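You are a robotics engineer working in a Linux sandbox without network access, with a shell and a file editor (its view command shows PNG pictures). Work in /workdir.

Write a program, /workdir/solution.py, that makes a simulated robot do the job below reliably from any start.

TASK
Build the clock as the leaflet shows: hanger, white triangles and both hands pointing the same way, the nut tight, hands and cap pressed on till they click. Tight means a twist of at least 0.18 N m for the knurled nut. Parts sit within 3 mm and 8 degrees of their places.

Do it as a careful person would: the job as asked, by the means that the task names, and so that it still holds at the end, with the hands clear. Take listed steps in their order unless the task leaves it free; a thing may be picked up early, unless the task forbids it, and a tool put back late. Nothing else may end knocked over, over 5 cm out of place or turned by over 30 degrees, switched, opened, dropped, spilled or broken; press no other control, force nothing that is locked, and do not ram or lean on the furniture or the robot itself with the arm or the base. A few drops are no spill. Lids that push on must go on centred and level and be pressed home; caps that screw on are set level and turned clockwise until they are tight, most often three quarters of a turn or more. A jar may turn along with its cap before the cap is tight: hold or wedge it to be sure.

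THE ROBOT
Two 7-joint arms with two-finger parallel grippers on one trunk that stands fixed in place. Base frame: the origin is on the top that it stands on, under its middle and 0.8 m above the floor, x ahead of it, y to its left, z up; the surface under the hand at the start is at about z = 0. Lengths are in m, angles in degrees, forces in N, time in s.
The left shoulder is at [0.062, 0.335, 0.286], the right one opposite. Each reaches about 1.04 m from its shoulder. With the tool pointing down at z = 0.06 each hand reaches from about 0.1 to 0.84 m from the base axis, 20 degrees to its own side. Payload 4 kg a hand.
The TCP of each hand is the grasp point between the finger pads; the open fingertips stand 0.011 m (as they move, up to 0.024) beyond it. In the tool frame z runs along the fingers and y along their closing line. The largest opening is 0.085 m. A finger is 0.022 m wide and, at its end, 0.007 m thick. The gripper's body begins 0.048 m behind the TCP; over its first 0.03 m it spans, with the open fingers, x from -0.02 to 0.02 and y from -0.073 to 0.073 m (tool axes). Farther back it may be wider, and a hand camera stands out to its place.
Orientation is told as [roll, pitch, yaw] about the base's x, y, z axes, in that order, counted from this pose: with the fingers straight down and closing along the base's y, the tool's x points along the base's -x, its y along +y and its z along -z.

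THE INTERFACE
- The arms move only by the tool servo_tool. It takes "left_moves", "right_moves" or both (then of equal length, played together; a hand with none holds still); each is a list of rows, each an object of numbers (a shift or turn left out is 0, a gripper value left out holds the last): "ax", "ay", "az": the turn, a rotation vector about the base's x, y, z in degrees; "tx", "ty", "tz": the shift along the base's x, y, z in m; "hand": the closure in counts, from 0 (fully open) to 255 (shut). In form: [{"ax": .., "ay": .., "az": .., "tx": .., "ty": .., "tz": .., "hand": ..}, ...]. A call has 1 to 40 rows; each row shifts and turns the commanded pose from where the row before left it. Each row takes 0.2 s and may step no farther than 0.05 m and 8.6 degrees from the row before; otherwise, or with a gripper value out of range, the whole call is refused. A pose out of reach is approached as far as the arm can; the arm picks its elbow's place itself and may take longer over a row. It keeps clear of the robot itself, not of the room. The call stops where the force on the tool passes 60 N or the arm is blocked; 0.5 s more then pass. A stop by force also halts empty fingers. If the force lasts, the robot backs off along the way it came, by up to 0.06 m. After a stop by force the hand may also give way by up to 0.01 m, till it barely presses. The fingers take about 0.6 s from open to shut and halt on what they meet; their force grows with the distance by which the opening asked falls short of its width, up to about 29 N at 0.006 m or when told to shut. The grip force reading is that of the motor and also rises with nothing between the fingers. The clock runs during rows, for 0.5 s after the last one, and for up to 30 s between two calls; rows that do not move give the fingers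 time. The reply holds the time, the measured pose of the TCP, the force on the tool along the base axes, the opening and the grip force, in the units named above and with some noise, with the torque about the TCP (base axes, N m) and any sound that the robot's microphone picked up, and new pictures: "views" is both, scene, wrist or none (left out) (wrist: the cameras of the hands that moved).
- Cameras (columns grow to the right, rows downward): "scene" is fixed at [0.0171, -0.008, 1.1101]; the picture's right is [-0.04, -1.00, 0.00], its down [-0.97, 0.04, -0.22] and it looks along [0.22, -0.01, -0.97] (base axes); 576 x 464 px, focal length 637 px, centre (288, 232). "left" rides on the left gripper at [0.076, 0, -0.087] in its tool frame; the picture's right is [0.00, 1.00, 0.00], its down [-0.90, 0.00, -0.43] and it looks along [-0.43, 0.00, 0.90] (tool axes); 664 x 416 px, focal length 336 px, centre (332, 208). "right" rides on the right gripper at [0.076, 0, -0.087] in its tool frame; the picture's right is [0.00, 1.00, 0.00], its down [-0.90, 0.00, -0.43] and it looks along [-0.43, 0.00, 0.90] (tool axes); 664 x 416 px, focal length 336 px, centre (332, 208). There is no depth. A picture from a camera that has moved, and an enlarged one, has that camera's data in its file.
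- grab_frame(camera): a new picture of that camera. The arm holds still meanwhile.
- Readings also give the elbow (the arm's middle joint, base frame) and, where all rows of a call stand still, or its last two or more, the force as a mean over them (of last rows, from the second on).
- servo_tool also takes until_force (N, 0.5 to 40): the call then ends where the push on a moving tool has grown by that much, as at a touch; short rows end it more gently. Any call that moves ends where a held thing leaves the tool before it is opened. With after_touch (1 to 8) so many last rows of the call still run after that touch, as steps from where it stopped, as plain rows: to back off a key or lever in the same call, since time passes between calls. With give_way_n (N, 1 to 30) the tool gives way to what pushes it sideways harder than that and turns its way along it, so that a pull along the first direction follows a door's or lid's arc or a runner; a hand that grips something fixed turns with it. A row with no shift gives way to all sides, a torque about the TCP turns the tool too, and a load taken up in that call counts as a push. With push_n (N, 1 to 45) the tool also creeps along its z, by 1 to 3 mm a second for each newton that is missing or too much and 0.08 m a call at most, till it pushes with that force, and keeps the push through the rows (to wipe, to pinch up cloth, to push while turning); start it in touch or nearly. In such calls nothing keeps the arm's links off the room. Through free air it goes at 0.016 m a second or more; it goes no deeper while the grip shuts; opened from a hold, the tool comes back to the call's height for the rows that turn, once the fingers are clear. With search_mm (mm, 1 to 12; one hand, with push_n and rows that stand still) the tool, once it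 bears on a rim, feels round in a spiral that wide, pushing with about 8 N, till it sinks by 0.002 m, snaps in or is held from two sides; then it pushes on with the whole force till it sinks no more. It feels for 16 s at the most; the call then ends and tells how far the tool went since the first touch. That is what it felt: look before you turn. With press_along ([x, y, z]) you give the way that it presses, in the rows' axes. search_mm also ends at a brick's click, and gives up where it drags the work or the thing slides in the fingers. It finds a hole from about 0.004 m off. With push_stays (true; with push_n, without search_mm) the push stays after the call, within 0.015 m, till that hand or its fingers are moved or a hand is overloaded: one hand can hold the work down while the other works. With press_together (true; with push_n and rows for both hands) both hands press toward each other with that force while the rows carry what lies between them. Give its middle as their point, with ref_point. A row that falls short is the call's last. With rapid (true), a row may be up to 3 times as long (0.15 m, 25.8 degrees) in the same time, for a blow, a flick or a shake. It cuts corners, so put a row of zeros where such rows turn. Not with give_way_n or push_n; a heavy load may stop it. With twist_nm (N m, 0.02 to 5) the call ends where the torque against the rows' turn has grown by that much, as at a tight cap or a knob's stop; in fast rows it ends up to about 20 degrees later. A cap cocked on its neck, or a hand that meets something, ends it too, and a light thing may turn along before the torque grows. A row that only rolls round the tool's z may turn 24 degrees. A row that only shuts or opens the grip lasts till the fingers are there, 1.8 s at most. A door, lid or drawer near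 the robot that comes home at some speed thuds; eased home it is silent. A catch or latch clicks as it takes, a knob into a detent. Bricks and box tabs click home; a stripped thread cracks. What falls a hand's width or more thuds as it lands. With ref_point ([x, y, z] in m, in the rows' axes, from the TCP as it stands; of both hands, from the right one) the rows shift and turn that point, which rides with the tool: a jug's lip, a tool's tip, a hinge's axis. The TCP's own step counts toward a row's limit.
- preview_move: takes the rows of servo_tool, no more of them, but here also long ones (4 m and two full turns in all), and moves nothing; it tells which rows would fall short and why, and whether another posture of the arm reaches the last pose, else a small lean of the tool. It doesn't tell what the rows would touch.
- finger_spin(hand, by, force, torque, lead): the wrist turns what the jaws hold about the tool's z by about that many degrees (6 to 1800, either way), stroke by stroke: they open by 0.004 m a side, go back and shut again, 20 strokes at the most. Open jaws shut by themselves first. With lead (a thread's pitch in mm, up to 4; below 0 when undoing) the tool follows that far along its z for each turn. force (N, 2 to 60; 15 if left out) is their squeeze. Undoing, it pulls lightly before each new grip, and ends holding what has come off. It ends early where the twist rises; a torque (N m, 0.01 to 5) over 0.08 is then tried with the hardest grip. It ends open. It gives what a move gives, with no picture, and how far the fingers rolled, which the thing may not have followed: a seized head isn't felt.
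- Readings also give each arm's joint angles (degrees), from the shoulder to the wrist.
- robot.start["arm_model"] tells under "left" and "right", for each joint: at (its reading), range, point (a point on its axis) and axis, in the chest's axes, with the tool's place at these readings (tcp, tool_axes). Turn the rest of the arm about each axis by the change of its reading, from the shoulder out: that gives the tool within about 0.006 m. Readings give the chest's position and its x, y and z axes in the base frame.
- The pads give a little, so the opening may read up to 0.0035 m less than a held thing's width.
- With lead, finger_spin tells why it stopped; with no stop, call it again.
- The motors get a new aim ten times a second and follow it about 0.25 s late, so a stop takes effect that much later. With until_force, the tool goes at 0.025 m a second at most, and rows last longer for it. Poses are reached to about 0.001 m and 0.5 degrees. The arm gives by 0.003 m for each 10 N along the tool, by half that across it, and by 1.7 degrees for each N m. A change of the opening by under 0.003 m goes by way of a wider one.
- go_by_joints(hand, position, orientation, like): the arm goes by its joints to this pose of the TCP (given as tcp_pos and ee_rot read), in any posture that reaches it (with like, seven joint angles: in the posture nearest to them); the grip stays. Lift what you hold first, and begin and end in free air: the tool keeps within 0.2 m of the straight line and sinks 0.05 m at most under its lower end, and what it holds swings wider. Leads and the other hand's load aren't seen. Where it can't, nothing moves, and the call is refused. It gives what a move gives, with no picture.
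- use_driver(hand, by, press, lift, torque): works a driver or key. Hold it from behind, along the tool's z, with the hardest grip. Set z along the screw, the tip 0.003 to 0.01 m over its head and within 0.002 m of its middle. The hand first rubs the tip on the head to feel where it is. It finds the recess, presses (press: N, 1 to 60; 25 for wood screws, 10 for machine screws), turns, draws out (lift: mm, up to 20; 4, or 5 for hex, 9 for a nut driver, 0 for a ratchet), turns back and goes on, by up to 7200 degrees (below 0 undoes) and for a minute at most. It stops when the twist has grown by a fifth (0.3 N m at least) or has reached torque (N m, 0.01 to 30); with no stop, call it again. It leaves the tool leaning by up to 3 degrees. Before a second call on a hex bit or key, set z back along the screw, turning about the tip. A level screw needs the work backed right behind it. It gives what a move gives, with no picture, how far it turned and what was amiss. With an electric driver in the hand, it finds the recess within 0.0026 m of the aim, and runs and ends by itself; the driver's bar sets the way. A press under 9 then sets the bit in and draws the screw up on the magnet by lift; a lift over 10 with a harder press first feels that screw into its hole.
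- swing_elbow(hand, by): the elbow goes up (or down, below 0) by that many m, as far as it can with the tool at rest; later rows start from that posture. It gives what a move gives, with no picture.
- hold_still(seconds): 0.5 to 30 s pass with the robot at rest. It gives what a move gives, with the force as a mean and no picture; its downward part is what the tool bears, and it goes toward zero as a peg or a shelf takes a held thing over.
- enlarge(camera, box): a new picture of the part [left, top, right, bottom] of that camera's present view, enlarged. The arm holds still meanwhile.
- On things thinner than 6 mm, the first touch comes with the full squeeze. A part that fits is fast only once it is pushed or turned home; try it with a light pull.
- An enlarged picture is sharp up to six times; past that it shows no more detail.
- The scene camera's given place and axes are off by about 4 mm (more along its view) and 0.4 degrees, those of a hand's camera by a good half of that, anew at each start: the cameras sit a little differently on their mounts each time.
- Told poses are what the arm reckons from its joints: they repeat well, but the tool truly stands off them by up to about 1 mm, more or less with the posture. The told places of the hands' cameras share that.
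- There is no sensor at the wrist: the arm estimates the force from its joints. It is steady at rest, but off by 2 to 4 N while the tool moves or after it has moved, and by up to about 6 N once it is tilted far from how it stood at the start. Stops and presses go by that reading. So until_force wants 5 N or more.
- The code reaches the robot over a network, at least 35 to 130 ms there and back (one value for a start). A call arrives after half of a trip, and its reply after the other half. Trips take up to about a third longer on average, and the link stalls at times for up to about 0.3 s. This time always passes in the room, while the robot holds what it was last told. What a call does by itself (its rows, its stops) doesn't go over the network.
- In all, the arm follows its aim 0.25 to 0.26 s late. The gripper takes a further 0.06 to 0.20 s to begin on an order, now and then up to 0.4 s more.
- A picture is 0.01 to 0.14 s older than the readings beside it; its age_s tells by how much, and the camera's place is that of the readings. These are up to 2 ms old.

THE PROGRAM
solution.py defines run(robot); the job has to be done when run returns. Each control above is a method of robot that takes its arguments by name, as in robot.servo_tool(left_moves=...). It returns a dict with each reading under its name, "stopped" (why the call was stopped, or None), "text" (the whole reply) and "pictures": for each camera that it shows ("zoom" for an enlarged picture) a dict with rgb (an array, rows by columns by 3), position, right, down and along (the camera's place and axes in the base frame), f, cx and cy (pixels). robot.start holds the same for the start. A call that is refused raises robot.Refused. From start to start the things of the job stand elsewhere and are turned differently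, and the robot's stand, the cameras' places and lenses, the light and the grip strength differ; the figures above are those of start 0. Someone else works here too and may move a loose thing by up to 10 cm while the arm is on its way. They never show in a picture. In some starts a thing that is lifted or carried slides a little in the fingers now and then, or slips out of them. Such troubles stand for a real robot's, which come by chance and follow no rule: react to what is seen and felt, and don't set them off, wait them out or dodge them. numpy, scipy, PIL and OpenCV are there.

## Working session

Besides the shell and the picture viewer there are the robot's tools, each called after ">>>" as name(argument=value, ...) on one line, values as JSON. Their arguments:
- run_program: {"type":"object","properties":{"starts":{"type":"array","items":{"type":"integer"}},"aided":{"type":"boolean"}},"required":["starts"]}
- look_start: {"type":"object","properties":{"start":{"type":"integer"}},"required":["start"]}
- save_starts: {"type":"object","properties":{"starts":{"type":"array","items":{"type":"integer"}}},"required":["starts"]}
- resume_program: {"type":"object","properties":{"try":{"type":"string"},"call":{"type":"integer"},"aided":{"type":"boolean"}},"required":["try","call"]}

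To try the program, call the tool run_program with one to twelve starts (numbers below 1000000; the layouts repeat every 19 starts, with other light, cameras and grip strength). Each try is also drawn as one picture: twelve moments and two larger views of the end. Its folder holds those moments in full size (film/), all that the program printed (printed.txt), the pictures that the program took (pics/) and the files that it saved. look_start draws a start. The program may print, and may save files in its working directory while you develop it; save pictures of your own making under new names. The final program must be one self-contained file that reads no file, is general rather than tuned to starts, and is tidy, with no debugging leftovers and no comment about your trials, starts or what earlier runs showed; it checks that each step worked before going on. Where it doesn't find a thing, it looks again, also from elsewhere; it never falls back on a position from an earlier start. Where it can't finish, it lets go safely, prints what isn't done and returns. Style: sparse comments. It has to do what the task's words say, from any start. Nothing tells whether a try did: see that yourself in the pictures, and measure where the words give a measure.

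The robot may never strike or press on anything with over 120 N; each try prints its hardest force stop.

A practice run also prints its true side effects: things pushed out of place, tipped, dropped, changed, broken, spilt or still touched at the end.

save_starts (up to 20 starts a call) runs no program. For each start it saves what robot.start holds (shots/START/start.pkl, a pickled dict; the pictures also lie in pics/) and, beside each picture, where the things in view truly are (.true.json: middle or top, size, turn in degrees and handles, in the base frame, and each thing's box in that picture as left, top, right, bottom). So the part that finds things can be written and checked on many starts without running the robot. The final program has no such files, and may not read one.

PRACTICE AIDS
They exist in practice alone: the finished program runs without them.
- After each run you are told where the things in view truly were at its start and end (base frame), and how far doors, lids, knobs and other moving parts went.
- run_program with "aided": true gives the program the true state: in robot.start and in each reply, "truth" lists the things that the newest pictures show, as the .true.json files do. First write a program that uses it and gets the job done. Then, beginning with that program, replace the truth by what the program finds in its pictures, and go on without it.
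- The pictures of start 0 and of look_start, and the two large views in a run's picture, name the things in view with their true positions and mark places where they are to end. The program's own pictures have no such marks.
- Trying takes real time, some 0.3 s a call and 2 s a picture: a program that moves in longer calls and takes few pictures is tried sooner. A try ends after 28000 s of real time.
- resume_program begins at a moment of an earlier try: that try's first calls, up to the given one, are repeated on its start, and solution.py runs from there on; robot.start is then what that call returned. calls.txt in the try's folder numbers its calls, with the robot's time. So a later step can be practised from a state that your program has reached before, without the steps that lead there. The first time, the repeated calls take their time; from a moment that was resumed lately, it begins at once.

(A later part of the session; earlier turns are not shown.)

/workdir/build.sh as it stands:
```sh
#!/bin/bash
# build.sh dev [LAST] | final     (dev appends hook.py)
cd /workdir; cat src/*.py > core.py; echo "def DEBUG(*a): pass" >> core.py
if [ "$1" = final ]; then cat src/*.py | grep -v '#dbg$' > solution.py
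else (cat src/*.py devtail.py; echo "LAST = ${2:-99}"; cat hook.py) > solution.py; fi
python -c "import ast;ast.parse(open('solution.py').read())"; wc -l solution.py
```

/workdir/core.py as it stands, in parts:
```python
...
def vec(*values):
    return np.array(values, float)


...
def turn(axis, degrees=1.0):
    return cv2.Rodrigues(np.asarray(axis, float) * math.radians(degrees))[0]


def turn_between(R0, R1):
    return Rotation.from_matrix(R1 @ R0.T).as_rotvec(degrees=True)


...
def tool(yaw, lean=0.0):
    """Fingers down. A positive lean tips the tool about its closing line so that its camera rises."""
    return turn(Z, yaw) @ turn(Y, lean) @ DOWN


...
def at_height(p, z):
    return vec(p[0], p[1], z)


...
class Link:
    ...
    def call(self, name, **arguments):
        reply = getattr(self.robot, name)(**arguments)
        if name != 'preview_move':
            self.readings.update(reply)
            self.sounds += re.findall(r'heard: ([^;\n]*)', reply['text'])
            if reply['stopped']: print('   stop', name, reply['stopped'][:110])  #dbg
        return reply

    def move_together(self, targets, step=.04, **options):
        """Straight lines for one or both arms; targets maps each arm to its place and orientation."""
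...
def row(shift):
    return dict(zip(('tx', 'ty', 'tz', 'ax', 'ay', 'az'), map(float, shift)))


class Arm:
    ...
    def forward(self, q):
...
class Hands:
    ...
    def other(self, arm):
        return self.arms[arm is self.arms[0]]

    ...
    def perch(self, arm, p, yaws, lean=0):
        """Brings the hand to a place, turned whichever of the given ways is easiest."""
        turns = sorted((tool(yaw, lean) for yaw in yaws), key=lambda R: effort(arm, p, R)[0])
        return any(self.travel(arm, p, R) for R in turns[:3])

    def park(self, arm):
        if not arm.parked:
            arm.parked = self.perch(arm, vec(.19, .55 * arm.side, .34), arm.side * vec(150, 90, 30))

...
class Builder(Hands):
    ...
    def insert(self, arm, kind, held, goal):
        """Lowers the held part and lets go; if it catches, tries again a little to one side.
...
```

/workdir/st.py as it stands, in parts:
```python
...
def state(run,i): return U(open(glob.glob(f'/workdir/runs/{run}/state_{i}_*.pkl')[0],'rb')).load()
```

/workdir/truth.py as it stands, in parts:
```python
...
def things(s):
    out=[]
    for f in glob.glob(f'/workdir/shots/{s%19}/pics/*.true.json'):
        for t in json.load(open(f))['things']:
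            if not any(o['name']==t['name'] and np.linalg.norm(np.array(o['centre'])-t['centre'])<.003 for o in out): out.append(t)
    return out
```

```bash
cd /workdir && sed -n 331,600p src/f_job.py; cat devtail.py; cat ed.py lg.sh st.py dv.py
```

```text
            arm = self.use(min(self.arms, key=lambda arm: arm.parked))
            arm.set_gap(.085)
            self.see_face(arm)
            empty = STUD_HOLES
            for yaw in (180, 0):
                if empty and self.perch(arm, at_height(bench.frame.p, .19), bench.frame.yaw + yaw + vec(35, -35)):
                    empty = [hole for hole in empty if not self.seated(arm, STUD, bench.face @ Pose(hole))]
            for kind in (HOUR, MINUTE):
                part = next(part for part in bench.parts if part.kind is kind)
                goal = Pose(self.shaft[arm].p + SEATS[kind] * Z, part.pose.R)
                aside = 60 * (kind is MINUTE and any(hole is STUD_HOLES[0] for hole in empty))
                part.pose = self.point_hand(arm, kind, self.seated(arm, kind, goal) or goal, bench.frame.yaw + aside)
            if not empty:
                return
            for hole in empty:
                bench.parts = [part for part in bench.parts if norm(part.pose.p - bench.face(hole)) > .01]
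            for hole in empty:
                self.plug(hole)
        raise Failed('a stud will not stay in its hole')

    # the face

    def see_face(self, arm):
        """Finds the face from above, first near where it was and then farther off."""
        bench = self.bench
        for height, span, radius, spins in ((.24, .19, .015, range(-18, 19, 3)), (.36, .5, .13, range(0, 360, 6))):
            if not self.perch(arm, at_height(bench.face.p, height), bench.frame.yaw + vec(0, 180, 25, 155)):
                continue
            view = self.look(arm, bench.face.p, span)
            levels = [bench.face.p[2]] if radius < .1 else (FACE_BOTTOM, BOARD_TOP)
            fits = []
            for z in levels:
                poses = [Pose(at_height(bench.face.p, z), turn(Z, bench.face.yaw + a)) for a in spins]
                fits += [refine([view], FACE, pose, (5, 5, .2, .1, .1, 4), (3, 2, 1.5, 1, .6, .5))
                         for _, pose in sweep(view, FACE, poses, radius, .001 + radius / 80)[:3]]
            fit = max(fits, key=lambda f: f.gain)
            print(f'  face {fit.pose.p.round(4)} yaw {fit.pose.yaw:.2f} s{fit.support:.2f}')  #dbg
            DEBUG('face', view, FACE, fit)  #dbg
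            if fit.support > .6:
                bench.face = fit.pose.upright()
                return bench.face
        raise Failed('the face is nowhere to be seen')

    def clasp_pose(self, arm, face, out=0.0):
        """The half-open fingers as a V round one end of the face."""
        low = max(face.p[2] - .007, BOARD_TOP + .001) + tip_length(.04)
        return Pose(at_height(face(vec(0, arm.side * (.112 + out), 0)), low), face.R @ tool(-90 * arm.side))

    def see_hole(self, arm, face, hole):
        """The pose of one of the face's stud holes, or None if it isn't near where it should be."""
        guess, patch = face @ Pose(hole), face_patch(hole)
        view = self.look(arm, guess.p + .006 * Z, .055)
        near = refine([view], patch, sweep(view, patch, [guess], .008, .0004)[0][1], (2, 2, .1, 0, 0, .5))
        fit = refine([view], HOLE, near.pose, (1, 1, .1, 0, 0, 0), (.5, .4, .3, .2))
        print(f'   hole {arm.name} {((near.pose.p - guess.p) * 1e3).round(2)} s{near.support:.2f} {((fit.pose.p - near.pose.p) * 1e3).round(2)} s{fit.support:.2f}')  #dbg
        DEBUG('hole', view, patch, Fit(fit.pose, fit.support))  #dbg
        return None if near.support < .45 else fit.pose if fit.support > .6 else near.pose

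    def fit_face(self):
        bench = self.bench
        for _ in range(4):
            face = self.see_face(self.use(self.arms[0]))
            home = bench.seat(FACE_BOTTOM)
            if norm(face.p - home.p) < .003 and abs(wrap(face.yaw - home.yaw)) < 15:
                self.target = shaft_above(.075)
                return
            if self.clasp(face):
                self.carry_face(face)
        raise Failed('the face would not go onto the shaft')

    def clasp(self, face):
        for arm in self.arms:
            arm.set_gap(.04)
            wide = self.clasp_pose(arm, face, .009)
            if not self.travel(arm, at_height(wide.p, .14), wide.R):
                raise Failed('the face lies where the two hands cannot clasp it')
        ends = {arm: self.see_hole(arm, face, .088 * arm.side * Y) for arm in self.arms}
        if not all(ends.values()):
            return False
        own = {arm: Pose(face.p + (end.p - face(.088 * arm.side * Y)) * (1, 1, 0), face.R) for arm, end in ends.items()}
        creep({arm: self.clasp_pose(arm, own[arm], .009) for arm in own}, steps=(.022, 0))
        before = {arm: arm.force for arm in own}
        for squeeze in (.003, .004, .005, .006):
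            poses = {arm: self.clasp_pose(arm, own[arm], -squeeze) for arm in own}
            self.link.move_together({arm: (pose.p, pose.R) for arm, pose in poses.items()}, .003)
            force = np.mean([arm.side * (arm.force - before[arm]) @ face.R[:, 1] for arm in own])
            print(f'   squeeze {squeeze} {force:.1f}', [arm.force - before[arm] for arm in own])  #dbg
            if force > 8:
                break
        return True

    def carry_face(self, face):
        arms, grip_z = self.arms, np.mean([arm.p[2] for arm in self.arms]) - face.p[2]
        high = SHAFT_TOP + .009
        home = self.bench.seat(high)
        swing = wrap(home.yaw - face.yaw)
        stops = [Pose(face.p + .008 * Z, face.R), Pose(at_height(face.p, high), face.R)]
        stops += [Pose(stops[1].p + t * (home.p - stops[1].p), turn(Z, t * swing) @ face.R)
                  for t in np.linspace(0, 1, math.ceil(abs(swing) / 8) + 2)[1:]]
        for stop in stops:
            change, face = stop @ face.inverse(), stop
            self.link.move_together({arm: (change(arm.aim), change.R @ arm.aim_R) for arm in arms}, .02)
        across, shifts = home.R[:, 1], {}
        for arm in arms:
            end = self.see_hole(arm, face, .088 * arm.side * Y) or face @ Pose(.088 * arm.side * Y)
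            shifts[arm] = (self.shaft[arm].p + .088 * arm.side * across - end.p) * (1, 1, 0)
        common = np.mean([shift @ across for shift in shifts.values()])
        shifts = {arm: shift + across * (common - shift @ across) for arm, shift in shifts.items()}
        print('   shifts', [(s * 1e3).round(2) for s in shifts.values()])  #dbg
        self.lower_face({arm: arm.p + shifts[arm] for arm in arms}, across, grip_z)
        outward = {arm: arm.aim + .014 * arm.side * home.R[:, 1] for arm in arms}
        self.link.move_together({arm: (p, arm.aim_R) for arm, p in outward.items()}, .004)
        self.link.move_together({arm: (at_height(p, .16), arm.aim_R) for arm, p in outward.items()})
        self.bench.face = Pose(at_height(home.p, FACE_BOTTOM), home.R)

    def lower_face(self, places, across, grip_z):
        """places: where the hands must be, seen from above, for the face's hole to be over the shaft."""
        arms = self.arms
        for nudge in NUDGES:
            wanted = {arm: p + vec(*nudge, 0) / 1000 for arm, p in places.items()}
            for z in ((SHAFT_TOP + .004, BUSH_TOP + .008) if nudge == NUDGES[0] else ()) + (BUSH_TOP + .005, BUSH_TOP + .0015):
                errors = {arm: wanted[arm] - arm.p for arm in arms}
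                common = np.mean([e @ across for e in errors.values()])
                self.link.move_together({arm: (at_height(arm.aim + .85 * (e + across * (common - e @ across)), z + grip_z),
                                               arm.aim_R) for arm, e in errors.items()}, .01)
            for _ in range(2):
                self.link.move_together({arm: (at_height(arm.aim, FACE_BOTTOM - .002 + grip_z), arm.aim_R) for arm in arms},
                                        until_force=6)
                short = np.mean([arm.p[2] for arm in arms]) - grip_z - FACE_BOTTOM
                print(f'   lower {nudge} short {short * 1e3:.1f}', [((arm.p - wanted[arm])[:2] * 1e3).round(2) for arm in arms], [arm.force for arm in arms])  #dbg
                if short < .002:
                    return
                if abs(short + FACE_BOTTOM - BUSH_TOP) < .003:
                    break
            self.link.move_together({arm: (at_height(arm.aim, BUSH_TOP + .008 + grip_z), arm.aim_R) for arm in arms})

    # the nut

    def first_stroke(self, arm):
        """The tool's yaw from which a stroke swings the camera round the side that faces away from the other arm."""
        return self.bench.frame.yaw + (100 if arm.side > 0 else 20)

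    def spin_nut(self, arm, by):
        """Gives the twist at which the nut stalled, or 0 if it still turns."""
        reply = self.link.call('finger_spin', hand=arm.name, by=by, force=15, torque=NUT_TWIST, lead=1)
        print('   spin', re.findall(r'fingers rolled.*', reply['text'], re.S), arm.p, round(arm.pose.yaw), self.link.sounds[-2:])  #dbg
        arm.sync()
        why = reply['stopped'] or ''
        return NUT_TWIST if 'torque asked' in why else max(map(float, re.findall(r'(\d\.\d+) N m', why)), default=0)

    def brace_pose(self, arm, lean, out):
        """The open fingers as a V round one end of the face, leaning away from the shaft."""
        face = self.bench.face
        R = face.R @ tool(-90 * arm.side, -lean)
        corner = face(vec(0, arm.side * (.0918 - .007 * math.tan(math.radians(lean)) + out), -.007))
        return Pose(corner - R @ vec(-.011, 0, tip_length(.07)), R)

    def brace(self, arm, lean):
        arm.set_gap(.07)
        wide = self.brace_pose(arm, lean, .01)
        return (self.travel(arm, wide.p + .075 * Z, wide.R) and arm.line(wide.p)
                and arm.line(self.brace_pose(arm, lean, -.0015).p, step=.003))

    def unbrace(self, arm):
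        arm.shift(.012 * arm.side * self.bench.face.R[:, 1], step=.004)
        arm.shift(.075 * Z)

    def see_nut(self, arm, nut):
        """From straight above the shaft; the nut's height shows because the camera looks at a slant."""
        view = self.look(arm, nut.middle, .05)
        heights = [Pose(at_height(self.shaft[arm].p, z)) for z in np.arange(.064, .0791, .001)]
        fit = max((refine([view], NUT.shape, pose, (.5, .5, 2, .2, .2, 0))
                   for _, pose in sweep(view, NUT.shape, heights, .001, .0004)[:3]), key=lambda f: f.gain)
        print(f'   nut {fit.pose.p.round(4)} s{fit.support:.2f}')  #dbg
        DEBUG('nut', view, NUT.shape, fit)  #dbg
        if fit.support > .4:
            nut.pose = fit.pose

    def reach_nut(self, arm, nut):
        arm.set_gap(.036)
        R = tool(self.first_stroke(arm) - 180)
        if not self.travel(arm, at_height(self.shaft[arm].p, .15), R):
            raise Failed('the nut is out of reach')
        self.see_nut(arm, nut)
        creep({arm: Pose(at_height(self.shaft[arm].p, nut.pose.p[2] + .002 + tip_length(NUT.width)), R)}, steps=(.012, .004, 0))

    def choose_holder(self):
        for lean in (33, 28, 23):
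            for arm in sorted(self.arms, key=lambda arm: not arm.parked):
                pose = self.brace_pose(arm, lean, 0)
                if any(strain < 1.2 for strain, _ in arm.postures(pose.p, pose.R)):
                    return arm, lean
        raise Failed('no hand can hold the face')

    def screw_down(self, arm):
        """Turns the nut until it has stalled twice running; gives the higher twist."""
        twists = [0]
        for _ in range(8):
            twists.append(self.spin_nut(arm, 90 if twists[-1] else 1800))
            if min(twists[-2:]) > 0 and max(twists[-2:]) >= ENOUGH_TWIST:
                break
        return max(twists[-2:])

    def tighten(self):
        """One hand keeps the face from turning along while the other spins the nut."""
        nut = next(part for part in self.bench.parts if part.kind is NUT)
        holder, lean = self.choose_holder()
        arm = self.use(self.other(holder))
        self.see_face(arm)
        print('  holder', holder.name, lean)  #dbg
        for _ in range(3):
            self.reach_nut(arm, nut)
            if not self.brace(holder, lean):
                raise Failed('the face cannot be held')
            twist = self.screw_down(arm)
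            self.unbrace(holder)
            arm.line(at_height(arm.aim, .15))
            self.see_nut(arm, nut)
            self.see_face(self.use(arm))
            if twist >= .18 and nut.pose.p[2] < FACE_TOP + .005:
                print(f'the nut is tight at about {twist} N m')
                return
        raise Failed('the nut would not go tight')

    def stand_clear(self):
        """Puts down whatever is still held and takes both hands away."""
        for arm in self.arms:
            arm.sync()
            if not arm.parked:
                arm.line(at_height(arm.p, max(arm.p[2], .16)))
        for arm in self.arms:
            if len(arm.load):
                with suppress(Failed):
                    self.set_down(arm, *arm.holding)
            self.park(arm)


def run(robot):
    builder = Builder(robot)
    steps = builder.steps()
    for done, (name, step) in enumerate(steps):
        try:
            step()
        except Exception as failure:
            print(f'{failure}; not done:', ', '.join(name for name, _ in steps[done:]))
            break
        print('done:', name)
    builder.stand_clear()

# ======================================================== development harness
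import os, pickle, time, sys, traceback, builtins
np.set_printoptions(precision=4, suppress=True, linewidth=200)
_n = [0]
def DEBUG(tag, view, shape, fit):
    im = np.ascontiguousarray(view.rgb).copy(); im[view.hidden > 0] //= 2
    _, px, w, _ = view.trace(shape, fit.pose)
    for p, ww in zip(px, w):
        cv2.line(im, tuple(np.clip((p - ww * 1.5) * 16, -1e6, 1e6).astype(int)), tuple(np.clip((p + ww * 1.5) * 16, -1e6, 1e6).astype(int)), (0, 255, 0), 1, cv2.LINE_AA, 4)
    cv2.putText(im, f'{tag} {fit.support:.2f}', (3, 24), 0, .8, (0, 255, 255), 2)
    _n[0] += 1; os.makedirs('dbg', exist_ok=True)
    cv2.imwrite(f'dbg/{_n[0]:03d}_{tag}.jpg', im[..., ::-1])
    pickle.dump(dict(told=(view.told.p, view.told.R), camera=(view.camera.p, view.camera.R), f=view.f, centre=view.centre, ground=view.ground, pose=(fit.pose.p, fit.pose.R), rgb=cv2.imencode('.png', view.rgb)[1], hidden=cv2.imencode('.png', view.hidden)[1]), open(f'dbg/{_n[0]:03d}_{tag}.pkl', 'wb'))
class _P(pickle.Pickler):
    def persistent_id(self, o):
        if o is _P.robot: return 'robot'
        if isinstance(o, (Kind, Shape)):
            for k, v in globals().items():
                if v is o: return k
        if isinstance(o, type) and globals().get(o.__name__) is o and o.__name__ in 'Builder Link Arm View Pose Bench Clutter Part Shape Solid'.split(): return o.__name__
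class _U(pickle.Unpickler):
    def persistent_load(self, k): return _P.robot if k == 'robot' else globals()[k]
def run(robot):
    _P.robot = robot; t0 = time.time(); log = open('log.txt', 'w', buffering=1); say = builtins.print
    globals()['print'] = lambda *a: say(*a, file=log)
    first = 0
    if 'arm_model' in robot.start and robot.start['clock'] < 1: b = Builder(robot)
    else:
        import glob
        f = [f for f in glob.glob('/workdir/runs/*/state_*.pkl') if f.endswith(f"_{robot.start['clock']}.pkl") and f.split('/')[3].split('_')[1] == os.getcwd().split('_')[-1]]
        f = sorted(f)[-1]; b = _U(open(f, 'rb')).load(); first = int(f.split('state_')[1].split('_')[0]); say('resumed', f)
    steps = b.steps(); out = []
    for i, (name, step) in list(enumerate(steps))[first:LAST]:
        try: step()
        except Exception as e:
            print(traceback.format_exc()); say('FAILED', name, repr(e)); break
        b.link.call('hold_still', seconds=.5)
        print('DONE', name, b.link.readings['clock'], round(time.time() - t0), 'cpu', round(time.process_time()))
        _P(open(f"state_{i + 1}_{b.link.readings['clock']}.pkl", 'wb')).dump(b)
    else: say('all done', b.link.readings['clock'], round(time.time() - t0))
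    b.stand_clear()
def sub(f,a,b,n=1):
    f='/workdir/src/'+[x for x in __import__('os').listdir('/workdir/src') if x.startswith(f)][0]
    s=open(f).read(); assert s.count(a)>=1,(f,a); assert n==0 or s.count(a)==1,('many',a); open(f,'w').write(s.replace(a,b))
def between(f,a,b,new):
    f='/workdir/src/'+[x for x in __import__('os').listdir('/workdir/src') if x.startswith(f)][0]
    s=open(f).read(); i=s.index(a); j=s.index(b,i+1) if b else len(s); open(f,'w').write(s[:i]+new+s[j:])
#!/bin/bash
# lg.sh RUN START [from-pattern] [n]
grep -v -e '   scan' -e 'force on the tool changed' /workdir/runs/$1_start$2/log.txt | sed -n "/${3:-.}/,\$p" | cut -c1-170 | head -${4:-40}
import sys,pickle,glob; sys.path.insert(0,'/workdir')
import core; from core import *
np.set_printoptions(precision=4,suppress=True,linewidth=200)
class U(pickle.Unpickler):
    def persistent_load(s,k): return None if k=='robot' else getattr(core,k)
def state(run,i): return U(open(glob.glob(f'/workdir/runs/{run}/state_{i}_*.pkl')[0],'rb')).load()
from st import *
def dv(run,name):
    d=pickle.load(open(glob.glob(f'/workdir/runs/{run}/dbg/{name}*.pkl')[0],'rb'))
    R=d['told'][1]
    v=View(dict(rgb=cv2.imdecode(d['rgb'],1),f=d['f'],cx=d['centre'][0]+.5,cy=d['centre'][1]+.5,position=d['told'][0],right=R[:,0],down=R[:,1],along=R[:,2]),np.zeros(6),d['ground'])
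    v.camera=Pose(*d['camera']); v.hidden=cv2.imdecode(d['hidden'],0); return v,Pose(*d['pose'])
```

```bash
cd /workdir && ./lg.sh 031 116 'DONE tighten' 60; echo ------; ./lg.sh 031 114 'DONE tighten' 80
```

```text
DONE tightening the nut 722.7 1781 cpu 53
  grasp stud right cost 0.3 direct True slant 0 yaw -40 open 0.027 p [ 0.3389 -0.1834  0.0404]
   spot stud [ 0.3387 -0.1841  0.009 ] s0.85 t0
  grasp stud right cost 0.3 direct True slant 0 yaw -40 open 0.027 p [ 0.3387 -0.1841  0.0404]
   spot stud [ 0.3387 -0.1839  0.009 ] s0.90 t0
   gripped gap 0.0136 force 14.6 at [ 0.0004  0.0005 -0.0004]
   hand stud was [-0.  0. 31.] now [-0.5  0.6 31. ] steady z31.2 s0.72 free z31.2 s0.73 turn 0.2 gap 0.0136
   hand stud was [-0.5  0.6 31. ] now [-0.6  0.5 31. ] steady z31.1 s0.66 free z31.1 s0.66 turn 0.9 gap 0.0136
   hole right [0.25 0.4  0.  ] s0.93 [-0.02  0.    0.  ] s0.75
   hand stud was [-0.6  0.5 31. ] now [-0.5  0.6 31. ] steady z31.3 s0.69 free z31.4 s0.70 turn 0.2 gap 0.0136
   stir from [-0.21 -0.11] to -3.7 F [0.4 1.6 0.9] gap 0.0136
   insert (0, 0) short 2.6 rise 0.0 off [-0.11 -0.21] F [0.4 1.6 0.9] gap 0.0136 []
  seated stud off [-0.8 -0.5  0.1] yaw 0.0 tilt 0.0 [0.83 0.68 0.26 0.26 0.15]
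DONE stud 1 756.3 1830 cpu 56
  grasp stud left cost 1.8 direct True slant 0 yaw -20 open 0.027 p [ 0.2377 -0.2393  0.0404]
   spot stud [ 0.2381 -0.2396  0.009 ] s0.91 t0
  grasp stud left cost 0.9 direct True slant 0 yaw -20 open 0.027 p [ 0.2381 -0.2396  0.0404]
   spot stud [ 0.2379 -0.2394  0.009 ] s0.92 t0
   gripped gap 0.0141 force 13.9 at [ 0.0007 -0.0005  0.0004]
   hand stud was [-0.8  0.  31.8] now [-0.7 -0.1 31.8] steady z31.5 s0.71 free z31.5 s0.70 turn 0.3 gap 0.0141
   hand stud was [-0.7 -0.1 31.8] now [-0.7 -0.1 31.8] steady z31.6 s0.71 free z31.6 s0.72 turn 1.1 gap 0.0141
   hole left [0.54 1.89 0.  ] s0.79 [-0.05 -0.18  0.  ] s0.63
   hand stud was [-0.7 -0.1 31.8] now [-0.8 -0.1 31.8] steady z31.5 s0.67 free z31.3 s0.65 turn 0.3 gap 0.0141
   stir from [-0.14 -0.16] to -4.0 F [-0.7  0.1 -0.1] gap 0.0136
   insert (0, 0) short 2.3 rise 0.0 off [-0.14 -0.06] F [-0.7  0.1 -0.1] gap 0.0136 []
  seated stud off [-0.1  0.6  0.1] yaw 0.0 tilt 0.0 [0.9  0.47 0.25 0.15 0.12]
DONE stud 2 820.4 1921 cpu 78
  grasp stud left cost 0.7 direct True slant 0 yaw -0 open 0.027 p [ 0.1156 -0.1999  0.0314]
   spot stud [ 0.1201 -0.1989 -0.    ] s0.95 t0
  grasp stud left cost 0.7 direct True slant 0 yaw -0 open 0.027 p [ 0.1171 -0.1989  0.0314]
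   spot stud [ 0.12  -0.199  0.   ] s0.96 t0
   gripped gap 0.0136 force 14.0 at [ 0.0006 -0.0003  0.0004]
   hand stud was [ 2.4 -0.  31.8] now [ 2.6 -0.2 31.8] steady z31.8 s0.77 free z31.8 s0.76 turn 0.2 gap 0.0136
   hand stud was [ 2.6 -0.2 31.8] now [ 2.6 -0.2 31.8] steady z31.9 s0.75 free z31.9 s0.76 turn 0.4 gap 0.0136
   hole left [ 1.1   2.85 -0.  ] s0.84 [-0.02 -0.    0.  ] s0.67
   hand stud was [ 2.6 -0.2 31.8] now [ 2.6 -0.2 31.8] steady z31.7 s0.75 free z31.7 s0.79 turn 0.8 gap 0.0136
   stir from [-0.28 -0.18] to -4.6 F [-0.7 -0.4  1.1] gap 0.0136
   insert (0, 0) short 1.7 rise 0.0 off [ 0.02 -0.68] F [-0.7 -0.4  1.1] gap 0.0136 []
  seated stud off [-0.1 -0.5  0. ] yaw 0.0 tilt 0.0 [0.86 0.62 0.23 0.23 0.06]
DONE stud 3 853.8 1967 cpu 80
  grasp stud left cost 0.4 direct True slant 0 yaw 20 open 0.027 p [ 0.1357 -0.269   0.0404]
   follow []
   OOR ['left hand out of reach, approached as far as the arm can: row 1 (row 1: the arm would meet the other arm; short by 0.024 m and 0.0 degrees)'] [array([  70.4,   4
   refused it found no way there; nothing moved
  shun
  grasp stud left cost 0.4 direct True slant 0 yaw 50 open 0.027 p [ 0.1357 -0.269   0.0404]
   follow []
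   OOR ['left hand out of reach, approached as far as the arm can: row 1 (row 1: the arm would meet the other arm; short by 0.033 m and 0.0 degrees)'] [array([  70.4,   4
   refused it found no way there; nothing moved
  shun
  grasp stud left cost 0.4 direct True slant 0 yaw -10 open 0.027 p [ 0.1357 -0.269   0.0404]
   follow []
   OOR ['left hand out of reach, approached as far as the arm can: row 1 (row 1: the arm would meet the other arm; short by 0.033 m and 0.0 degrees)'] [array([  70.4,   4
   refused it found no way there; nothing moved
  shun
  grasp stud left cost 0.5 direct True slant 0 yaw -40 open 0.027 p [ 0.1357 -0.269   0.0404]
   follow []
   OOR ['left hand out of reach, approached as far as the arm can: row 1 (row 1: the arm would meet the other arm; short by 0.033 m and 0.0 degrees)'] [array([  70.4,   4
   refused it found no way there; nothing moved
  shun
------
DONE tightening the nut 567.5 1214 cpu 31
  grasp stud left cost 0.9 direct True slant 0 yaw -150 open 0.027 p [ 0.2565 -0.191   0.0404]
   spot stud [ 0.2574 -0.1912  0.009 ] s0.97 t0
  grasp stud left cost 0.9 direct True slant 0 yaw -150 open 0.027 p [ 0.2574 -0.1912  0.0404]
   spot stud [ 0.2575 -0.191   0.009 ] s0.95 t0
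   gripped gap 0.014 force 19.4 at [ 0.0003 -0.      0.    ]
   hand stud was [ 0.3  0.  31.4] now [ 0.  -0.  31.4] steady z31.7 s0.79 free z31.8 s0.81 turn 1.1 gap 0.014
   hand stud was [ 0.  -0.  31.4] now [-0.  -0.  31.4] steady z31.7 s0.71 free z31.7 s0.77 turn 1.1 gap 0.014
   hole left [ 0.02  0.51 -0.  ] s0.79 [ 0.15 -0.    0.  ] s0.52
   hand stud was [-0.  -0.  31.4] now [ 0.  -0.  31.4] steady z31.7 s0.77 free z31.8 s0.79 turn 0.4 gap 0.014
   stir from [0.28 0.27] to -3.9 F [ 1.5 -1.6  3.6] gap 0.014
   insert (0, 0) short 2.1 rise 0.0 off [-0.32 -0.43] F [ 1.5 -1.6  3.6] gap 0.014 []
  seated stud off [-0.6  0.   0. ] yaw 0.0 tilt 0.0 [0.91 0.24 0.26 0.16 0.12]
DONE stud 1 605.0 1280 cpu 36
  grasp stud left cost 0.5 direct True slant 0 yaw -120 open 0.027 p [ 0.3038 -0.3109  0.0404]
   spot stud [ 0.3055 -0.3122  0.009 ] s0.96 t0
  grasp stud left cost 0.4 direct True slant 0 yaw -120 open 0.027 p [ 0.3055 -0.3122  0.0404]
   spot stud [ 0.3052 -0.312   0.009 ] s0.96 t0
   gripped gap 0.014 force 17.3 at [0.0004 0.     0.0004]
   hand stud was [ 0.2  0.  31.8] now [-0.  -0.  31.8] steady z32.1 s0.78 free z31.9 s0.79 turn 1.1 gap 0.014
   hand stud was [-0.  -0.  31.8] now [-0.  -0.  31.8] steady z32.0 s0.76 free z32.0 s0.77 turn 0.7 gap 0.014
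   hole left [ 0.64  0.54 -0.  ] s0.81 [ 0.05 -0.2  -0.  ] s0.57
   hand stud was [-0.  -0.  31.8] now [-0.1 -0.  31.8] steady z32.1 s0.75 free z32.0 s0.75 turn 0.5 gap 0.014
   stir from [-0.13  0.41] to -4.0 F [-0.7 -0.4  3. ] gap 0.0135
   insert (0, 0) short 2.0 rise 0.0 off [-0.63 -0.59] F [-0.7 -0.4  3. ] gap 0.0135 []
  seated stud off [-1.  -0.7 -0.1] yaw 0.0 tilt 0.0 [0.92 0.14 0.29 0.19 0.16]
DONE stud 2 640.6 1336 cpu 39
  grasp stud left cost 11.2 direct False slant 60 yaw 0 open 0.027 p [ 0.1317 -0.1777  0.0225]
   follow []
   OOR ['left hand out of reach, approached as far as the arm can: row 1 (row 1: the arm would meet the other arm; short by 0.038 m and 0.0 degrees)'] [array([ 82.1,  51.
   refused it found no way there; nothing moved
  shun
  grasp stud left cost 11.6 direct False slant 45 yaw -160 open 0.027 p [ 0.1363 -0.1804  0.0257]
   follow []
   OOR ['left hand out of reach, approached as far as the arm can: row 1 (row 1: the arm would meet the other arm; short by 0.038 m and 0.0 degrees)'] [array([ 82.1,  51.
   refused it found no way there; nothing moved
  shun
  grasp stud left cost 11.6 direct False slant 45 yaw 170 open 0.027 p [ 0.136  -0.1763  0.0257]
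   follow []
   OOR ['left hand out of reach, approached as far as the arm can: row 1 (row 1: the arm would meet the other arm; short by 0.038 m and 0.0 degrees)'] [array([ 82.1,  51.
   refused it found no way there; nothing moved
  shun
  grasp stud left cost 11.9 direct False slant 45 yaw -170 open 0.027 p [ 0.1516 -0.1763  0.0257]
   follow []
   OOR ['left hand out of reach, approached as far as the arm can: row 1 (row 1: the arm would meet the other arm; short by 0.038 m and 0.0 degrees)'] [array([ 82.1,  51.
   spot stud [ 0.1448 -0.1771  0.016 ] s0.87 t180
  grasp stud left cost 11.3 direct False slant 45 yaw -170 open 0.027 p [ 0.1526 -0.1758  0.0257]
   spot stud [ 0.1463 -0.1767 -0.    ] s0.48 t0
  grasp stud left cost 11.3 direct False slant 45 yaw -170 open 0.027 p [ 0.1526 -0.1758  0.0257]
   spot stud [ 0.1451 -0.1769  0.016 ] s0.88 t180
  grasp stud left cost 11.4 direct False slant 45 yaw -170 open 0.027 p [ 0.153  -0.1756  0.0257]
   spot stud [ 0.1462 -0.1768 -0.    ] s0.47 t0
  grasp stud left cost 11.4 direct False slant 45 yaw -170 open 0.027 p [ 0.153  -0.1756  0.0257]
   spot stud [ 0.1448 -0.1772  0.016 ] s0.88 t180
  grasp stud left cost 11.3 direct False slant 45 yaw -170 open 0.027 p [ 0.1526 -0.1758  0.0257]
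   spot stud [ 0.1465 -0.1768 -0.    ] s0.45 t0
  grasp stud left cost 11.3 direct False slant 45 yaw -170 open 0.027 p [ 0.1526 -0.1758  0.0257]
   spot stud [ 0.1449 -0.1772  0.016 ] s0.86 t180
  grasp stud left cost 11.3 direct False slant 45 yaw -170 open 0.027 p [ 0.1527 -0.1759  0.0257]
   spot stud [ 0.1463 -0.1768 -0.    ] s0.50 t0
  grasp stud left cost 11.4 direct False slant 45 yaw -170 open 0.027 p [ 0.1527 -0.1759  0.0257]
   spot stud [ 0.1451 -0.1773  0.016 ] s0.87 t180
  grasp stud left cost 11.4 direct False slant 45 yaw -170 open 0.027 p [ 0.153  -0.1759  0.0257]
   spot stud [ 0.1462 -0.1768 -0.    ] s0.48 t0
  grasp stud left cost 11.4 direct False slant 45 yaw -170 open 0.027 p [ 0.153  -0.1759  0.0257]
   spot stud [ 0.1452 -0.1772  0.016 ] s0.86 t180
  grasp stud left cost 11.4 direct False slant 45 yaw -170 open 0.027 p [ 0.1531 -0.1758  0.0257]
   spot stud [ 0.1462 -0.1771 -0.    ] s0.46 t0
  grasp stud left cost 11.4 direct False slant 45 yaw -170 open 0.027 p [ 0.1531 -0.1758  0.0257]
   spot stud [ 0.1449 -0.1772  0.016 ] s0.89 t180
  grasp stud left cost 11.3 direct False slant 45 yaw -170 open 0.027 p [ 0.1527 -0.1758  0.0257]
   spot stud [ 0.1463 -0.1767 -0.    ] s0.47 t0
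  grasp stud left cost 11.4 direct False slant 45 yaw -170 open 0.027 p [ 0.1527 -0.1758  0.0257]
   spot stud [ 0.1449 -0.1769  0.016 ] s0.87 t180
  grasp stud left cost 11.4 direct False slant 45 yaw -170 open 0.027 p [ 0.1527 -0.1755  0.0257]
   spot stud [ 0.1463 -0.1766 -0.    ] s0.47 t0
  grasp stud left cost 11.4 direct False slant 45 yaw -170 open 0.027 p [ 0.1527 -0.1755  0.0257]
   spot stud [ 0.1451 -0.1772  0.016 ] s0.89 t180
  grasp stud left cost 11.4 direct False slant 45 yaw -170 open 0.027 p [ 0.153  -0.1758  0.0257]
   spot stud [ 0.1464 -0.1768 -0.    ] s0.48 t0
```

```bash
cd /workdir && cat dev.py | head -80; cat truth.py | head -30; ls runs | tr '\n' ' '
```

```text
import numpy as np, pickle, math
from scipy.spatial.transform import Rotation as Rot
np.set_printoptions(precision=4,suppress=True,linewidth=150)
R0=np.diag([-1.,1,-1])
def rpy(r,p,y): return Rot.from_euler('xyz',[r,p,y],degrees=True).as_matrix()@R0
def torpy(R): return Rot.from_matrix(R@R0).as_euler('xyz',degrees=True)
def ext(g): return float(np.interp(g,[0,.015,.022,.035,.045,.065,.085],[.0235,.0239,.0237,.0227,.0213,.0172,.0105]))
def cnt(g): return int(np.clip(round(np.interp(g,[0,.0045,.0154,.0221,.032,.0451,.0653,.0851],[253,240,210,190,160,120,60,0])),0,255))
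class B:
    def __init__(s,robot):
        s.r=robot; s.st=dict(robot.start); s.truth=robot.start.get('truth'); s.cmd={}
        for h in ('left','right'): s.sync(h)
    def sync(s,h): s.cmd[h]=(s.p(h),s.R(h))
    def call(s,name,**k):
        r=getattr(s.r,name)(**k)
        s.st.update({a:b for a,b in r.items()}); s.last=r
        if r.get('stopped'): print('STOPPED',name,r['stopped'][:250])
        extra=[l for l in r['text'].split('\n') if not l.startswith(('clock','left_','right_','chest','left joints','right joints','taken','stopped')) and 'times; it has' not in l]
        if extra: print('   TEXT',extra)
        if r.get('truth'): s.truth=r['truth']
        return r
    def p(s,h): return np.array(s.st[h+'_tcp_pos'])
    def R(s,h): return rpy(*s.st[h+'_ee_rot'])
    def q(s,h): return np.array(s.st[h+'_joint angles'])
    def F(s,h): return np.array(s.st[h+'_ft_force'])
    def rows(s,h,p,R=None,step=0.04,ang=8,n=None,hand=None):
        p0,Rc=s.cmd[h]
        R=Rc if R is None else R
        d=np.array(p)-p0
        w=Rot.from_matrix(R@Rc.T).as_rotvec(degrees=True)
        n=n or max(1,math.ceil(np.linalg.norm(d)/step),math.ceil(np.linalg.norm(w)/ang))
        row=dict(zip(['tx','ty','tz','ax','ay','az'],map(float,np.r_[d,w]/n)))
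        if hand is not None: row['hand']=hand
        s.cmd[h]=(np.array(p,float),R)
        return [dict(row) for _ in range(n)]
    def move(s,h,p,R=None,step=0.04,hand=None,**k):
        rows=s.rows(h,p,R,step,hand=hand)
        for i in range(0,len(rows),40):
            r=s.call('servo_tool',**{h+'_moves':rows[i:i+40]},**k)
            if r.get('stopped'):
                c=s.cmd[h][0].copy(); c[2]=s.p(h)[2]; s.cmd[h]=(c,s.cmd[h][1]); break
        return r
    def both(s,pl,pr,Rl=None,Rr=None,step=0.04,**k):
        n=1
        for h,p,R in (('left',pl,Rl),('right',pr,Rr)):
            c=s.cmd[h]; n=max(n,len(s.rows(h,p,R,step))); s.cmd[h]=c
        return s.call('servo_tool',left_moves=s.rows('left',pl,Rl,n=n),right_moves=s.rows('right',pr,Rr,n=n),**k)
    def rel(s,h,d,**k): return s.move(h,s.cmd[h][0]+d,**k)
    def creep(s,h,p,n=3,dz=0.003,show=False):
        p=np.array(p,float)
        s.move(h,p+[0,0,n*dz])
        for i in range(n-1,-1,-1):
            e=p-s.p(h); e[2]=0
            s.move(h,np.r_[s.cmd[h][0][:2]+e[:2]*0.8,p[2]+i*dz])
            if show: print('  creep',(s.p(h)-p-[0,0,i*dz])*1000,s.st[h+'_ee_rot'])
    def grip(s,h,c,n=1):
        return s.call('servo_tool',**{h+'_moves':[{'hand':c}]*n})
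    def show(s,h,t=''):
        print(t,h[0],'t',s.st['clock'],'p',s.p(h),'rot',s.st[h+'_ee_rot'],'F',s.F(h),'T',s.st[h+'_wrist_torque'],'gap',s.st[h+'_finger_gap'],'g',s.st[h+'_grasp_force'])
    def pic(s,c): return s.call('grab_frame',camera=c)['pictures'][c]
    def zoom(s,c,box): return s.call('enlarge',camera=c,box=[float(b) for b in box])['pictures']['zoom']
    def cam(s,h):
        if h=='scene': return s.r.start['pictures']['scene'] if 'scene' in s.r.start.get('pictures',{}) else s.pic('scene')
        R=s.R(h); a=np.array([-.4305,0,.9026])
        return dict(position=s.p(h)+R@[.076,0,-.087],right=R@[0,1,0],down=R@[-a[2],0,a[0]],along=R@a,f=335.7,cx=332,cy=208)
    def at(s,h,P,z=4):
        c=s.cam(h); u=proj(c,P); W,H=2*c['cx'],2*c['cy']; w,hh=W/2/z,H/2/z
        u=np.clip(u,[w,hh],[W-w,H-hh])
        return s.zoom(h,[u[0]-w,u[1]-hh,u[0]+w,u[1]+hh])
    def find(s,name): return [t for t in s.truth if t['name']==name]
    def tell(s,name):
        for t in s.find(name): print('   TRUE',name,t['centre'],t.get('yaw'),t.get('tilt'),t.get('foot_top_z'))
def proj(c,P):
    d=np.asarray(P)-c['position']; z=d@c['along']
    return np.stack([c['cx']+c['f']*(d@c['right'])/z,c['cy']+c['f']*(d@c['down'])/z],-1)
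class Kin:
    def __init__(s,m,chest):
        s.at=np.array(m['at']); s.pt=np.array(m['point'])+chest; a=np.array(m['axis']); s.ax=a/np.linalg.norm(a,axis=1)[:,None]
        s.tcp=np.array(m['tcp'])+chest; s.R=Rot.from_matrix(np.array(m['tool_axes']).T).as_matrix(); s.rng=np.array(m['range'])
    def fk(s,q):
import json,glob,numpy as np
def things(s):
    out=[]
    for f in glob.glob(f'/workdir/shots/{s%19}/pics/*.true.json'):
        for t in json.load(open(f))['things']:
            if not any(o['name']==t['name'] and np.linalg.norm(np.array(o['centre'])-t['centre'])<.003 for o in out): out.append(t)
    return out
002_start6 003_start6 004_start6 005_start6 006_start6 007_start6 008_start6 009_start6 010_start6 011_start6 012_start6 013_start6 014_start6 015_start6 016_start6 017_start0 017_start4 018_start0 018_start1 018_start12 018_start13 018_start14 018_start15 018_start18 018_start2 018_start3 018_start7 018_start8 018_start9 019_start10 019_start5 019_start6 020_start10 020_start12 020_start5 020_start6 021_start6 022_start12 023_start10 023_start12 023_start5 023_start6 024_start10 024_start12 024_start5 024_start6 025_start10 026_start10 027_start10 028_start12 029_start10 030_start114 030_start115 030_start116 030_start117 030_start118 030_start120 030_start121 030_start122 030_start123 030_start125 030_start127 030_start128 031_start114 031_start115 031_start116 031_start117 031_start118 031_start120 031_start121 031_start122 031_start123 031_start125 031_start127 031_start128 
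```

```bash
cd /workdir && python - <<'E'
from truth import *
for s in range(19):
    th=things(s)
    mv=[t for t in th if 'movement' in t['name']]
    print(s,'mv',mv[0]['centre'][:2] if mv else None)
    print('    ',[(t['name'][:9],[round(x,3) for x in t['centre']],t.get('tilt')) for t in th if any(k in t['name'] for k in ('stud','nut','hand','cap'))])
E
python - <<'E'
import sys; sys.path.insert(0,'/workdir')
from st import *
b=state('031_start116',8)
for a in b.arms:
    p,R,j,ax=a.forward(a.q); print(a.name,a.q,'\n',j.round(3),p, a.lengths, a.range.tolist())
E
```

```text
0 mv None
     [('hour stud', [0.306, -0.312, 0.017], 0), ('hour stud', [0.145, -0.177, 0.008], 180), ('hour stud', [0.258, -0.191, 0.017], 0), ('hour stud', [0.184, -0.3, 0.017], 0), ('knurled n', [0.309, 0.148, 0.014], 0), ('hour hand', [0.09, 0.015, 0.005], 0), ('minute ha', [0.234, 0.272, 0.005], 0), ('centre ca', [0.114, -0.266, 0.006], 0)]
1 mv None
     [('hour stud', [0.154, -0.167, 0.008], 180), ('hour stud', [0.239, -0.325, 0.017], 0), ('hour stud', [0.286, -0.041, 0.017], 0), ('hour stud', [0.434, -0.11, 0.017], 0), ('knurled n', [0.268, -0.255, 0.014], 0), ('hour hand', [0.092, 0.123, 0.005], 0), ('minute ha', [0.249, 0.093, 0.014], 0), ('centre ca', [0.338, -0.29, 0.015], 0)]
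2 mv None
     [('hour stud', [0.12, -0.199, 0.008], 0), ('hour stud', [0.136, -0.269, 0.017], 0), ('hour stud', [0.34, -0.182, 0.017], 0), ('hour stud', [0.238, -0.239, 0.017], 0), ('knurled n', [0.404, -0.177, 0.014], 0), ('hour hand', [0.122, -0.115, 0.008], 41), ('minute ha', [0.383, -0.014, 0.014], 0), ('centre ca', [0.248, 0.113, 0.015], 0)]
3 mv None
     [('hour stud', [0.197, -0.146, 0.017], 0), ('hour stud', [0.208, -0.086, 0.017], 0), ('hour stud', [0.372, -0.148, 0.017], 0), ('hour stud', [0.426, 0.006, 0.017], 0), ('knurled n', [0.458, -0.273, 0.012], 45), ('hour hand', [0.288, 0.14, 0.014], 0), ('minute ha', [0.185, 0.168, 0.014], 0), ('centre ca', [0.127, -0.178, 0.006], 0)]
4 mv None
     [('hour stud', [0.293, 0.091, 0.017], 0), ('hour stud', [0.346, -0.12, 0.017], 0), ('hour stud', [0.074, -0.057, 0.006], 47), ('hour stud', [0.252, -0.135, 0.017], 0), ('knurled n', [0.068, -0.113, 0.005], 0), ('hour hand', [0.143, 0.35, 0.005], 0), ('minute ha', [0.154, 0.227, 0.014], 0), ('centre ca', [0.163, -0.051, 0.015], 0)]
5 mv None
     [('hour stud', [0.156, -0.214, 0.008], 0), ('hour stud', [0.425, -0.154, 0.017], 0), ('hour stud', [0.357, -0.16, 0.017], 0), ('hour stud', [0.158, -0.248, 0.008], 0), ('knurled n', [0.13, 0.098, 0.005], 0), ('hour hand', [0.182, 0.218, 0.014], 0), ('minute ha', [0.4, 0.007, 0.014], 0), ('centre ca', [0.298, 0.04, 0.015], 0)]
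6 mv [0.335, -0.01]
     [('hour stud', [0.474, -0.141, 0.017], 0), ('hour stud', [0.351, -0.126, 0.017], 0), ('hour stud', [0.269, 0.13, 0.017], 0), ('hour stud', [0.351, 0.086, 0.017], 0), ('knurled n', [0.182, -0.11, 0.014], 0), ('hour hand', [0.129, -0.055, 0.005], 0), ('minute ha', [0.146, 0.201, 0.005], 0), ('centre ca', [0.377, -0.213, 0.015], 0)]
7 mv [0.335, 0.04]
     [('hour stud', [0.136, -0.102, 0.008], 0), ('hour stud', [0.19, 0.176, 0.017], 0), ('hour stud', [0.26, 0.033, 0.017], 0), ('knurled n', [0.265, 0.104, 0.014], 0), ('hour hand', [0.068, 0.056, 0.005], 0), ('minute ha', [0.101, -0.007, 0.005], 0), ('centre ca', [0.183, 0.044, 0.015], 0)]
8 mv None
     [('hour stud', [0.182, -0.126, 0.017], 0), ('hour stud', [0.419, -0.192, 0.017], 0), ('hour stud', [0.407, -0.265, 0.017], 0), ('hour stud', [0.315, -0.014, 0.017], 0), ('knurled n', [0.269, -0.025, 0.014], 0), ('hour hand', [0.108, 0.098, 0.005], 0), ('minute ha', [0.181, 0.02, 0.015], 31), ('centre ca', [0.27, -0.193, 0.015], 0)]
9 mv None
     [('hour stud', [0.271, 0.0, 0.017], 0), ('hour stud', [0.351, -0.095, 0.017], 0), ('hour stud', [0.093, -0.254, 0.008], 0), ('hour stud', [0.21, -0.15, 0.017], 0), ('knurled n', [0.262, 0.127, 0.014], 0), ('hour hand', [0.139, 0.189, 0.014], 0), ('minute ha', [0.06, -0.093, 0.005], 0)]
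10 mv [0.335, 0.04]
     [('hour stud', [0.262, -0.184, 0.008], 0), ('hour stud', [0.417, -0.11, 0.017], 0), ('hour stud', [0.3, -0.066, 0.017], 0), ('hour stud', [0.185, -0.129, 0.017], 0), ('knurled n', [0.112, -0.009, 0.005], 0), ('hour hand', [0.213, 0.181, 0.014], 0), ('minute ha', [0.061, 0.132, 0.005], 0), ('centre ca', [0.474, 0.099, 0.015], 0)]
11 mv None
     [('hour stud', [0.352, -0.083, 0.017], 0), ('hour stud', [0.2, -0.401, 0.008], 0), ('hour stud', [0.166, -0.158, 0.008], 0), ('hour stud', [0.38, -0.362, 0.017], 0), ('knurled n', [0.451, -0.321, 0.014], 0), ('hour hand', [0.304, -0.044, 0.014], 0), ('minute ha', [0.106, -0.118, 0.005], 0), ('centre ca', [0.416, -0.151, 0.015], 0)]
12 mv [0.335, -0.06]
     [('hour stud', [0.129, -0.163, 0.008], 0), ('hour stud', [0.446, -0.2, 0.017], 0), ('hour stud', [0.428, -0.039, 0.017], 0), ('hour stud', [0.214, -0.181, 0.017], 0), ('knurled n', [0.303, 0.057, 0.014], 0), ('hour hand', [0.02, 0.119, 0.005], 0), ('minute ha', [0.123, -0.069, 0.005], 0), ('centre ca', [0.134, 0.013, 0.006], 0)]
13 mv [0.285, -0.01]
     [('hour stud', [0.267, -0.128, 0.017], 0), ('hour stud', [0.349, 0.029, 0.017], 0), ('hour stud', [0.404, -0.128, 0.017], 0), ('knurled n', [0.081, -0.036, 0.005], 0), ('hour hand', [0.298, 0.373, 0.005], 0), ('minute ha', [0.22, 0.089, 0.014], 0), ('centre ca', [0.08, 0.096, 0.006], 0)]
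14 mv None
     [('hour stud', [0.334, -0.152, 0.017], 0), ('hour stud', [0.418, -0.07, 0.017], 0), ('hour stud', [0.366, -0.178, 0.017], 0), ('hour stud', [0.262, -0.122, 0.017], 0), ('hour hand', [0.257, 0.312, 0.005], 0), ('minute ha', [0.201, 0.145, 0.014], 0), ('centre ca', [0.146, -0.066, 0.006], 0)]
15 mv [0.335, 0.14]
     [('hour stud', [0.339, 0.057, 0.017], 0), ('hour stud', [0.405, -0.063, 0.017], 0), ('hour stud', [0.291, -0.067, 0.017], 0), ('hour stud', [0.14, 0.076, 0.008], 0), ('knurled n', [0.336, 0.017, 0.014], 0), ('hour hand', [0.134, 0.125, 0.005], 0), ('minute ha', [0.182, 0.408, 0.014], 0), ('centre ca', [0.132, 0.218, 0.006], 0)]
16 mv [0.335, 0.04]
     [('hour stud', [0.138, -0.118, 0.008], 0), ('hour stud', [0.172, -0.026, 0.008], 0), ('hour stud', [0.141, 0.025, 0.008], 0), ('hour stud', [0.239, -0.181, 0.008], 0), ('knurled n', [0.099, 0.097, 0.005], 0), ('hour hand', [0.318, 0.379, 0.005], 0), ('minute ha', [0.237, 0.221, 0.014], 0), ('centre ca', [0.193, 0.248, 0.015], 0)]
17 mv [0.335, 0.04]
     [('hour stud', [0.433, -0.061, 0.017], 0), ('hour stud', [0.172, -0.117, 0.008], 0), ('hour stud', [0.416, -0.097, 0.017], 0), ('hour stud', [0.302, -0.058, 0.017], 0), ('knurled n', [0.082, 0.137, 0.005], 0), ('hour hand', [0.274, 0.153, 0.014], 0), ('minute ha', [0.218, 0.223, 0.014], 0), ('centre ca', [0.425, 0.08, 0.015], 0)]
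18 mv [0.335, -0.11]
     [('hour stud', [0.389, -0.235, 0.017], 0), ('hour stud', [0.196, -0.266, 0.017], 0), ('hour stud', [0.344, -0.03, 0.017], 0), ('hour stud', [0.475, -0.263, 0.017], 0), ('hour hand', [0.329, 0.26, 0.005], 0), ('minute ha', [0.261, -0.054, 0.014], 0), ('centre ca', [0.135, -0.08, 0.006], 0)]
left [ -27.6   -9.5   26.7  108.1    4.1   80.3 -156.9] 
 [[ 0.06   0.33   0.157]
 [ 0.057  0.335  0.286]
 [ 0.024  0.324  0.493]
 [-0.002  0.304  0.701]
 [ 0.126  0.465  0.667]
 [ 0.189  0.549  0.649]
 [ 0.19   0.549  0.482]] [0.1901 0.5488 0.3398] [0.4208 0.3145 0.3095] [[-175.0, 175.0], [-126.0, 126.0], [-175.0, 175.0], [2.0, 145.0], [-175.0, 175.0], [-117.0, 117.0], [-175.0, 175.0]]
right [ 82.1  11.2  38.3 109.3  -7.8  62.2 -65.6] 
 [[ 0.06  -0.33   0.157]
 [ 0.065 -0.331  0.286]
 [ 0.077 -0.291  0.492]
 [ 0.078 -0.246  0.698]
 [ 0.214 -0.122  0.599]
 [ 0.285 -0.061  0.55 ]
 [ 0.284 -0.061  0.382]] [ 0.2841 -0.0609  0.2402] [0.4208 0.3144 0.3095] [[-175.0, 175.0], [-126.0, 126.0], [-175.0, 175.0], [2.0, 145.0], [-175.0, 175.0], [-117.0, 117.0], [-175.0, 175.0]]
```

View /workdir/start0/pics/000_scene.png

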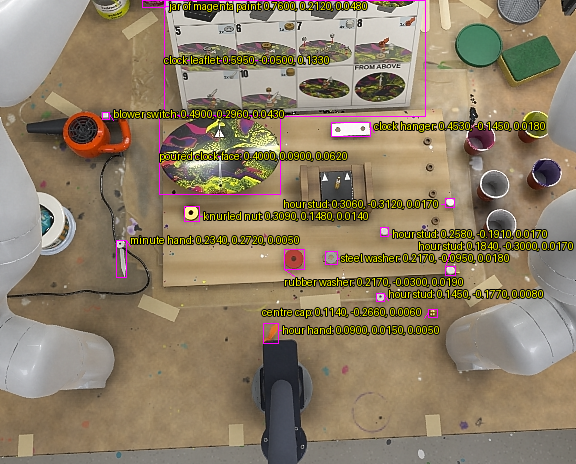

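```bash
cd /workdir && cat > hook.py <<'E'
def run(robot):
    b = Builder(robot); out = []
    b.link.move_together({arm: (at_height(arm.p, max(arm.p[2], .36)), arm.R) for arm in b.arms})
    L, R_ = b.arms
    b.park(R_)
    def pv(arm, poses):
        rows, p, R = [], arm.aim, arm.aim_R
        for P, RR in poses:
            rows.append(row(np.r_[P - p, turn_between(R, RR)])); p, R = P, RR
        try: return b.link.call('preview_move', **{arm.name + '_moves': rows})['text']
        except robot.Refused as e: return 'REFUSED ' + str(e)
    col = vec(.06, -.33, 0)
    for arm in (L, R_):
        if arm is R_:
            b.park(L)
        for yaw in (0, 90, 180, -90):
            b.perch(arm, vec(.33, -.15, .34), [yaw])
            for a in (10, 45, 80):
                d = turn(Z, a) @ X
                for lean in ((0, 15, 30, 45) if arm is L else (15, 30, 45, 60)):
                    RR = turn(np.cross(Z, d), lean) @ tool(yaw)
                    for z in (.03, .13):
                        p0, p1 = col + .28 * d + z * Z, col + z * Z
                        t = pv(arm, [(p0, RR), (p1, RR)])
                        out.append((arm.name, yaw, a, lean, z, p0, p1, RR, t, arm.q, b.other(arm).q))
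    pickle.dump((out, robot.start['arm_model']), open('pv.pkl', 'wb'))
    for o in out[:3]: print(o[:5], o[8])
E
./build.sh dev 0
```

```text
2084 solution.py
```

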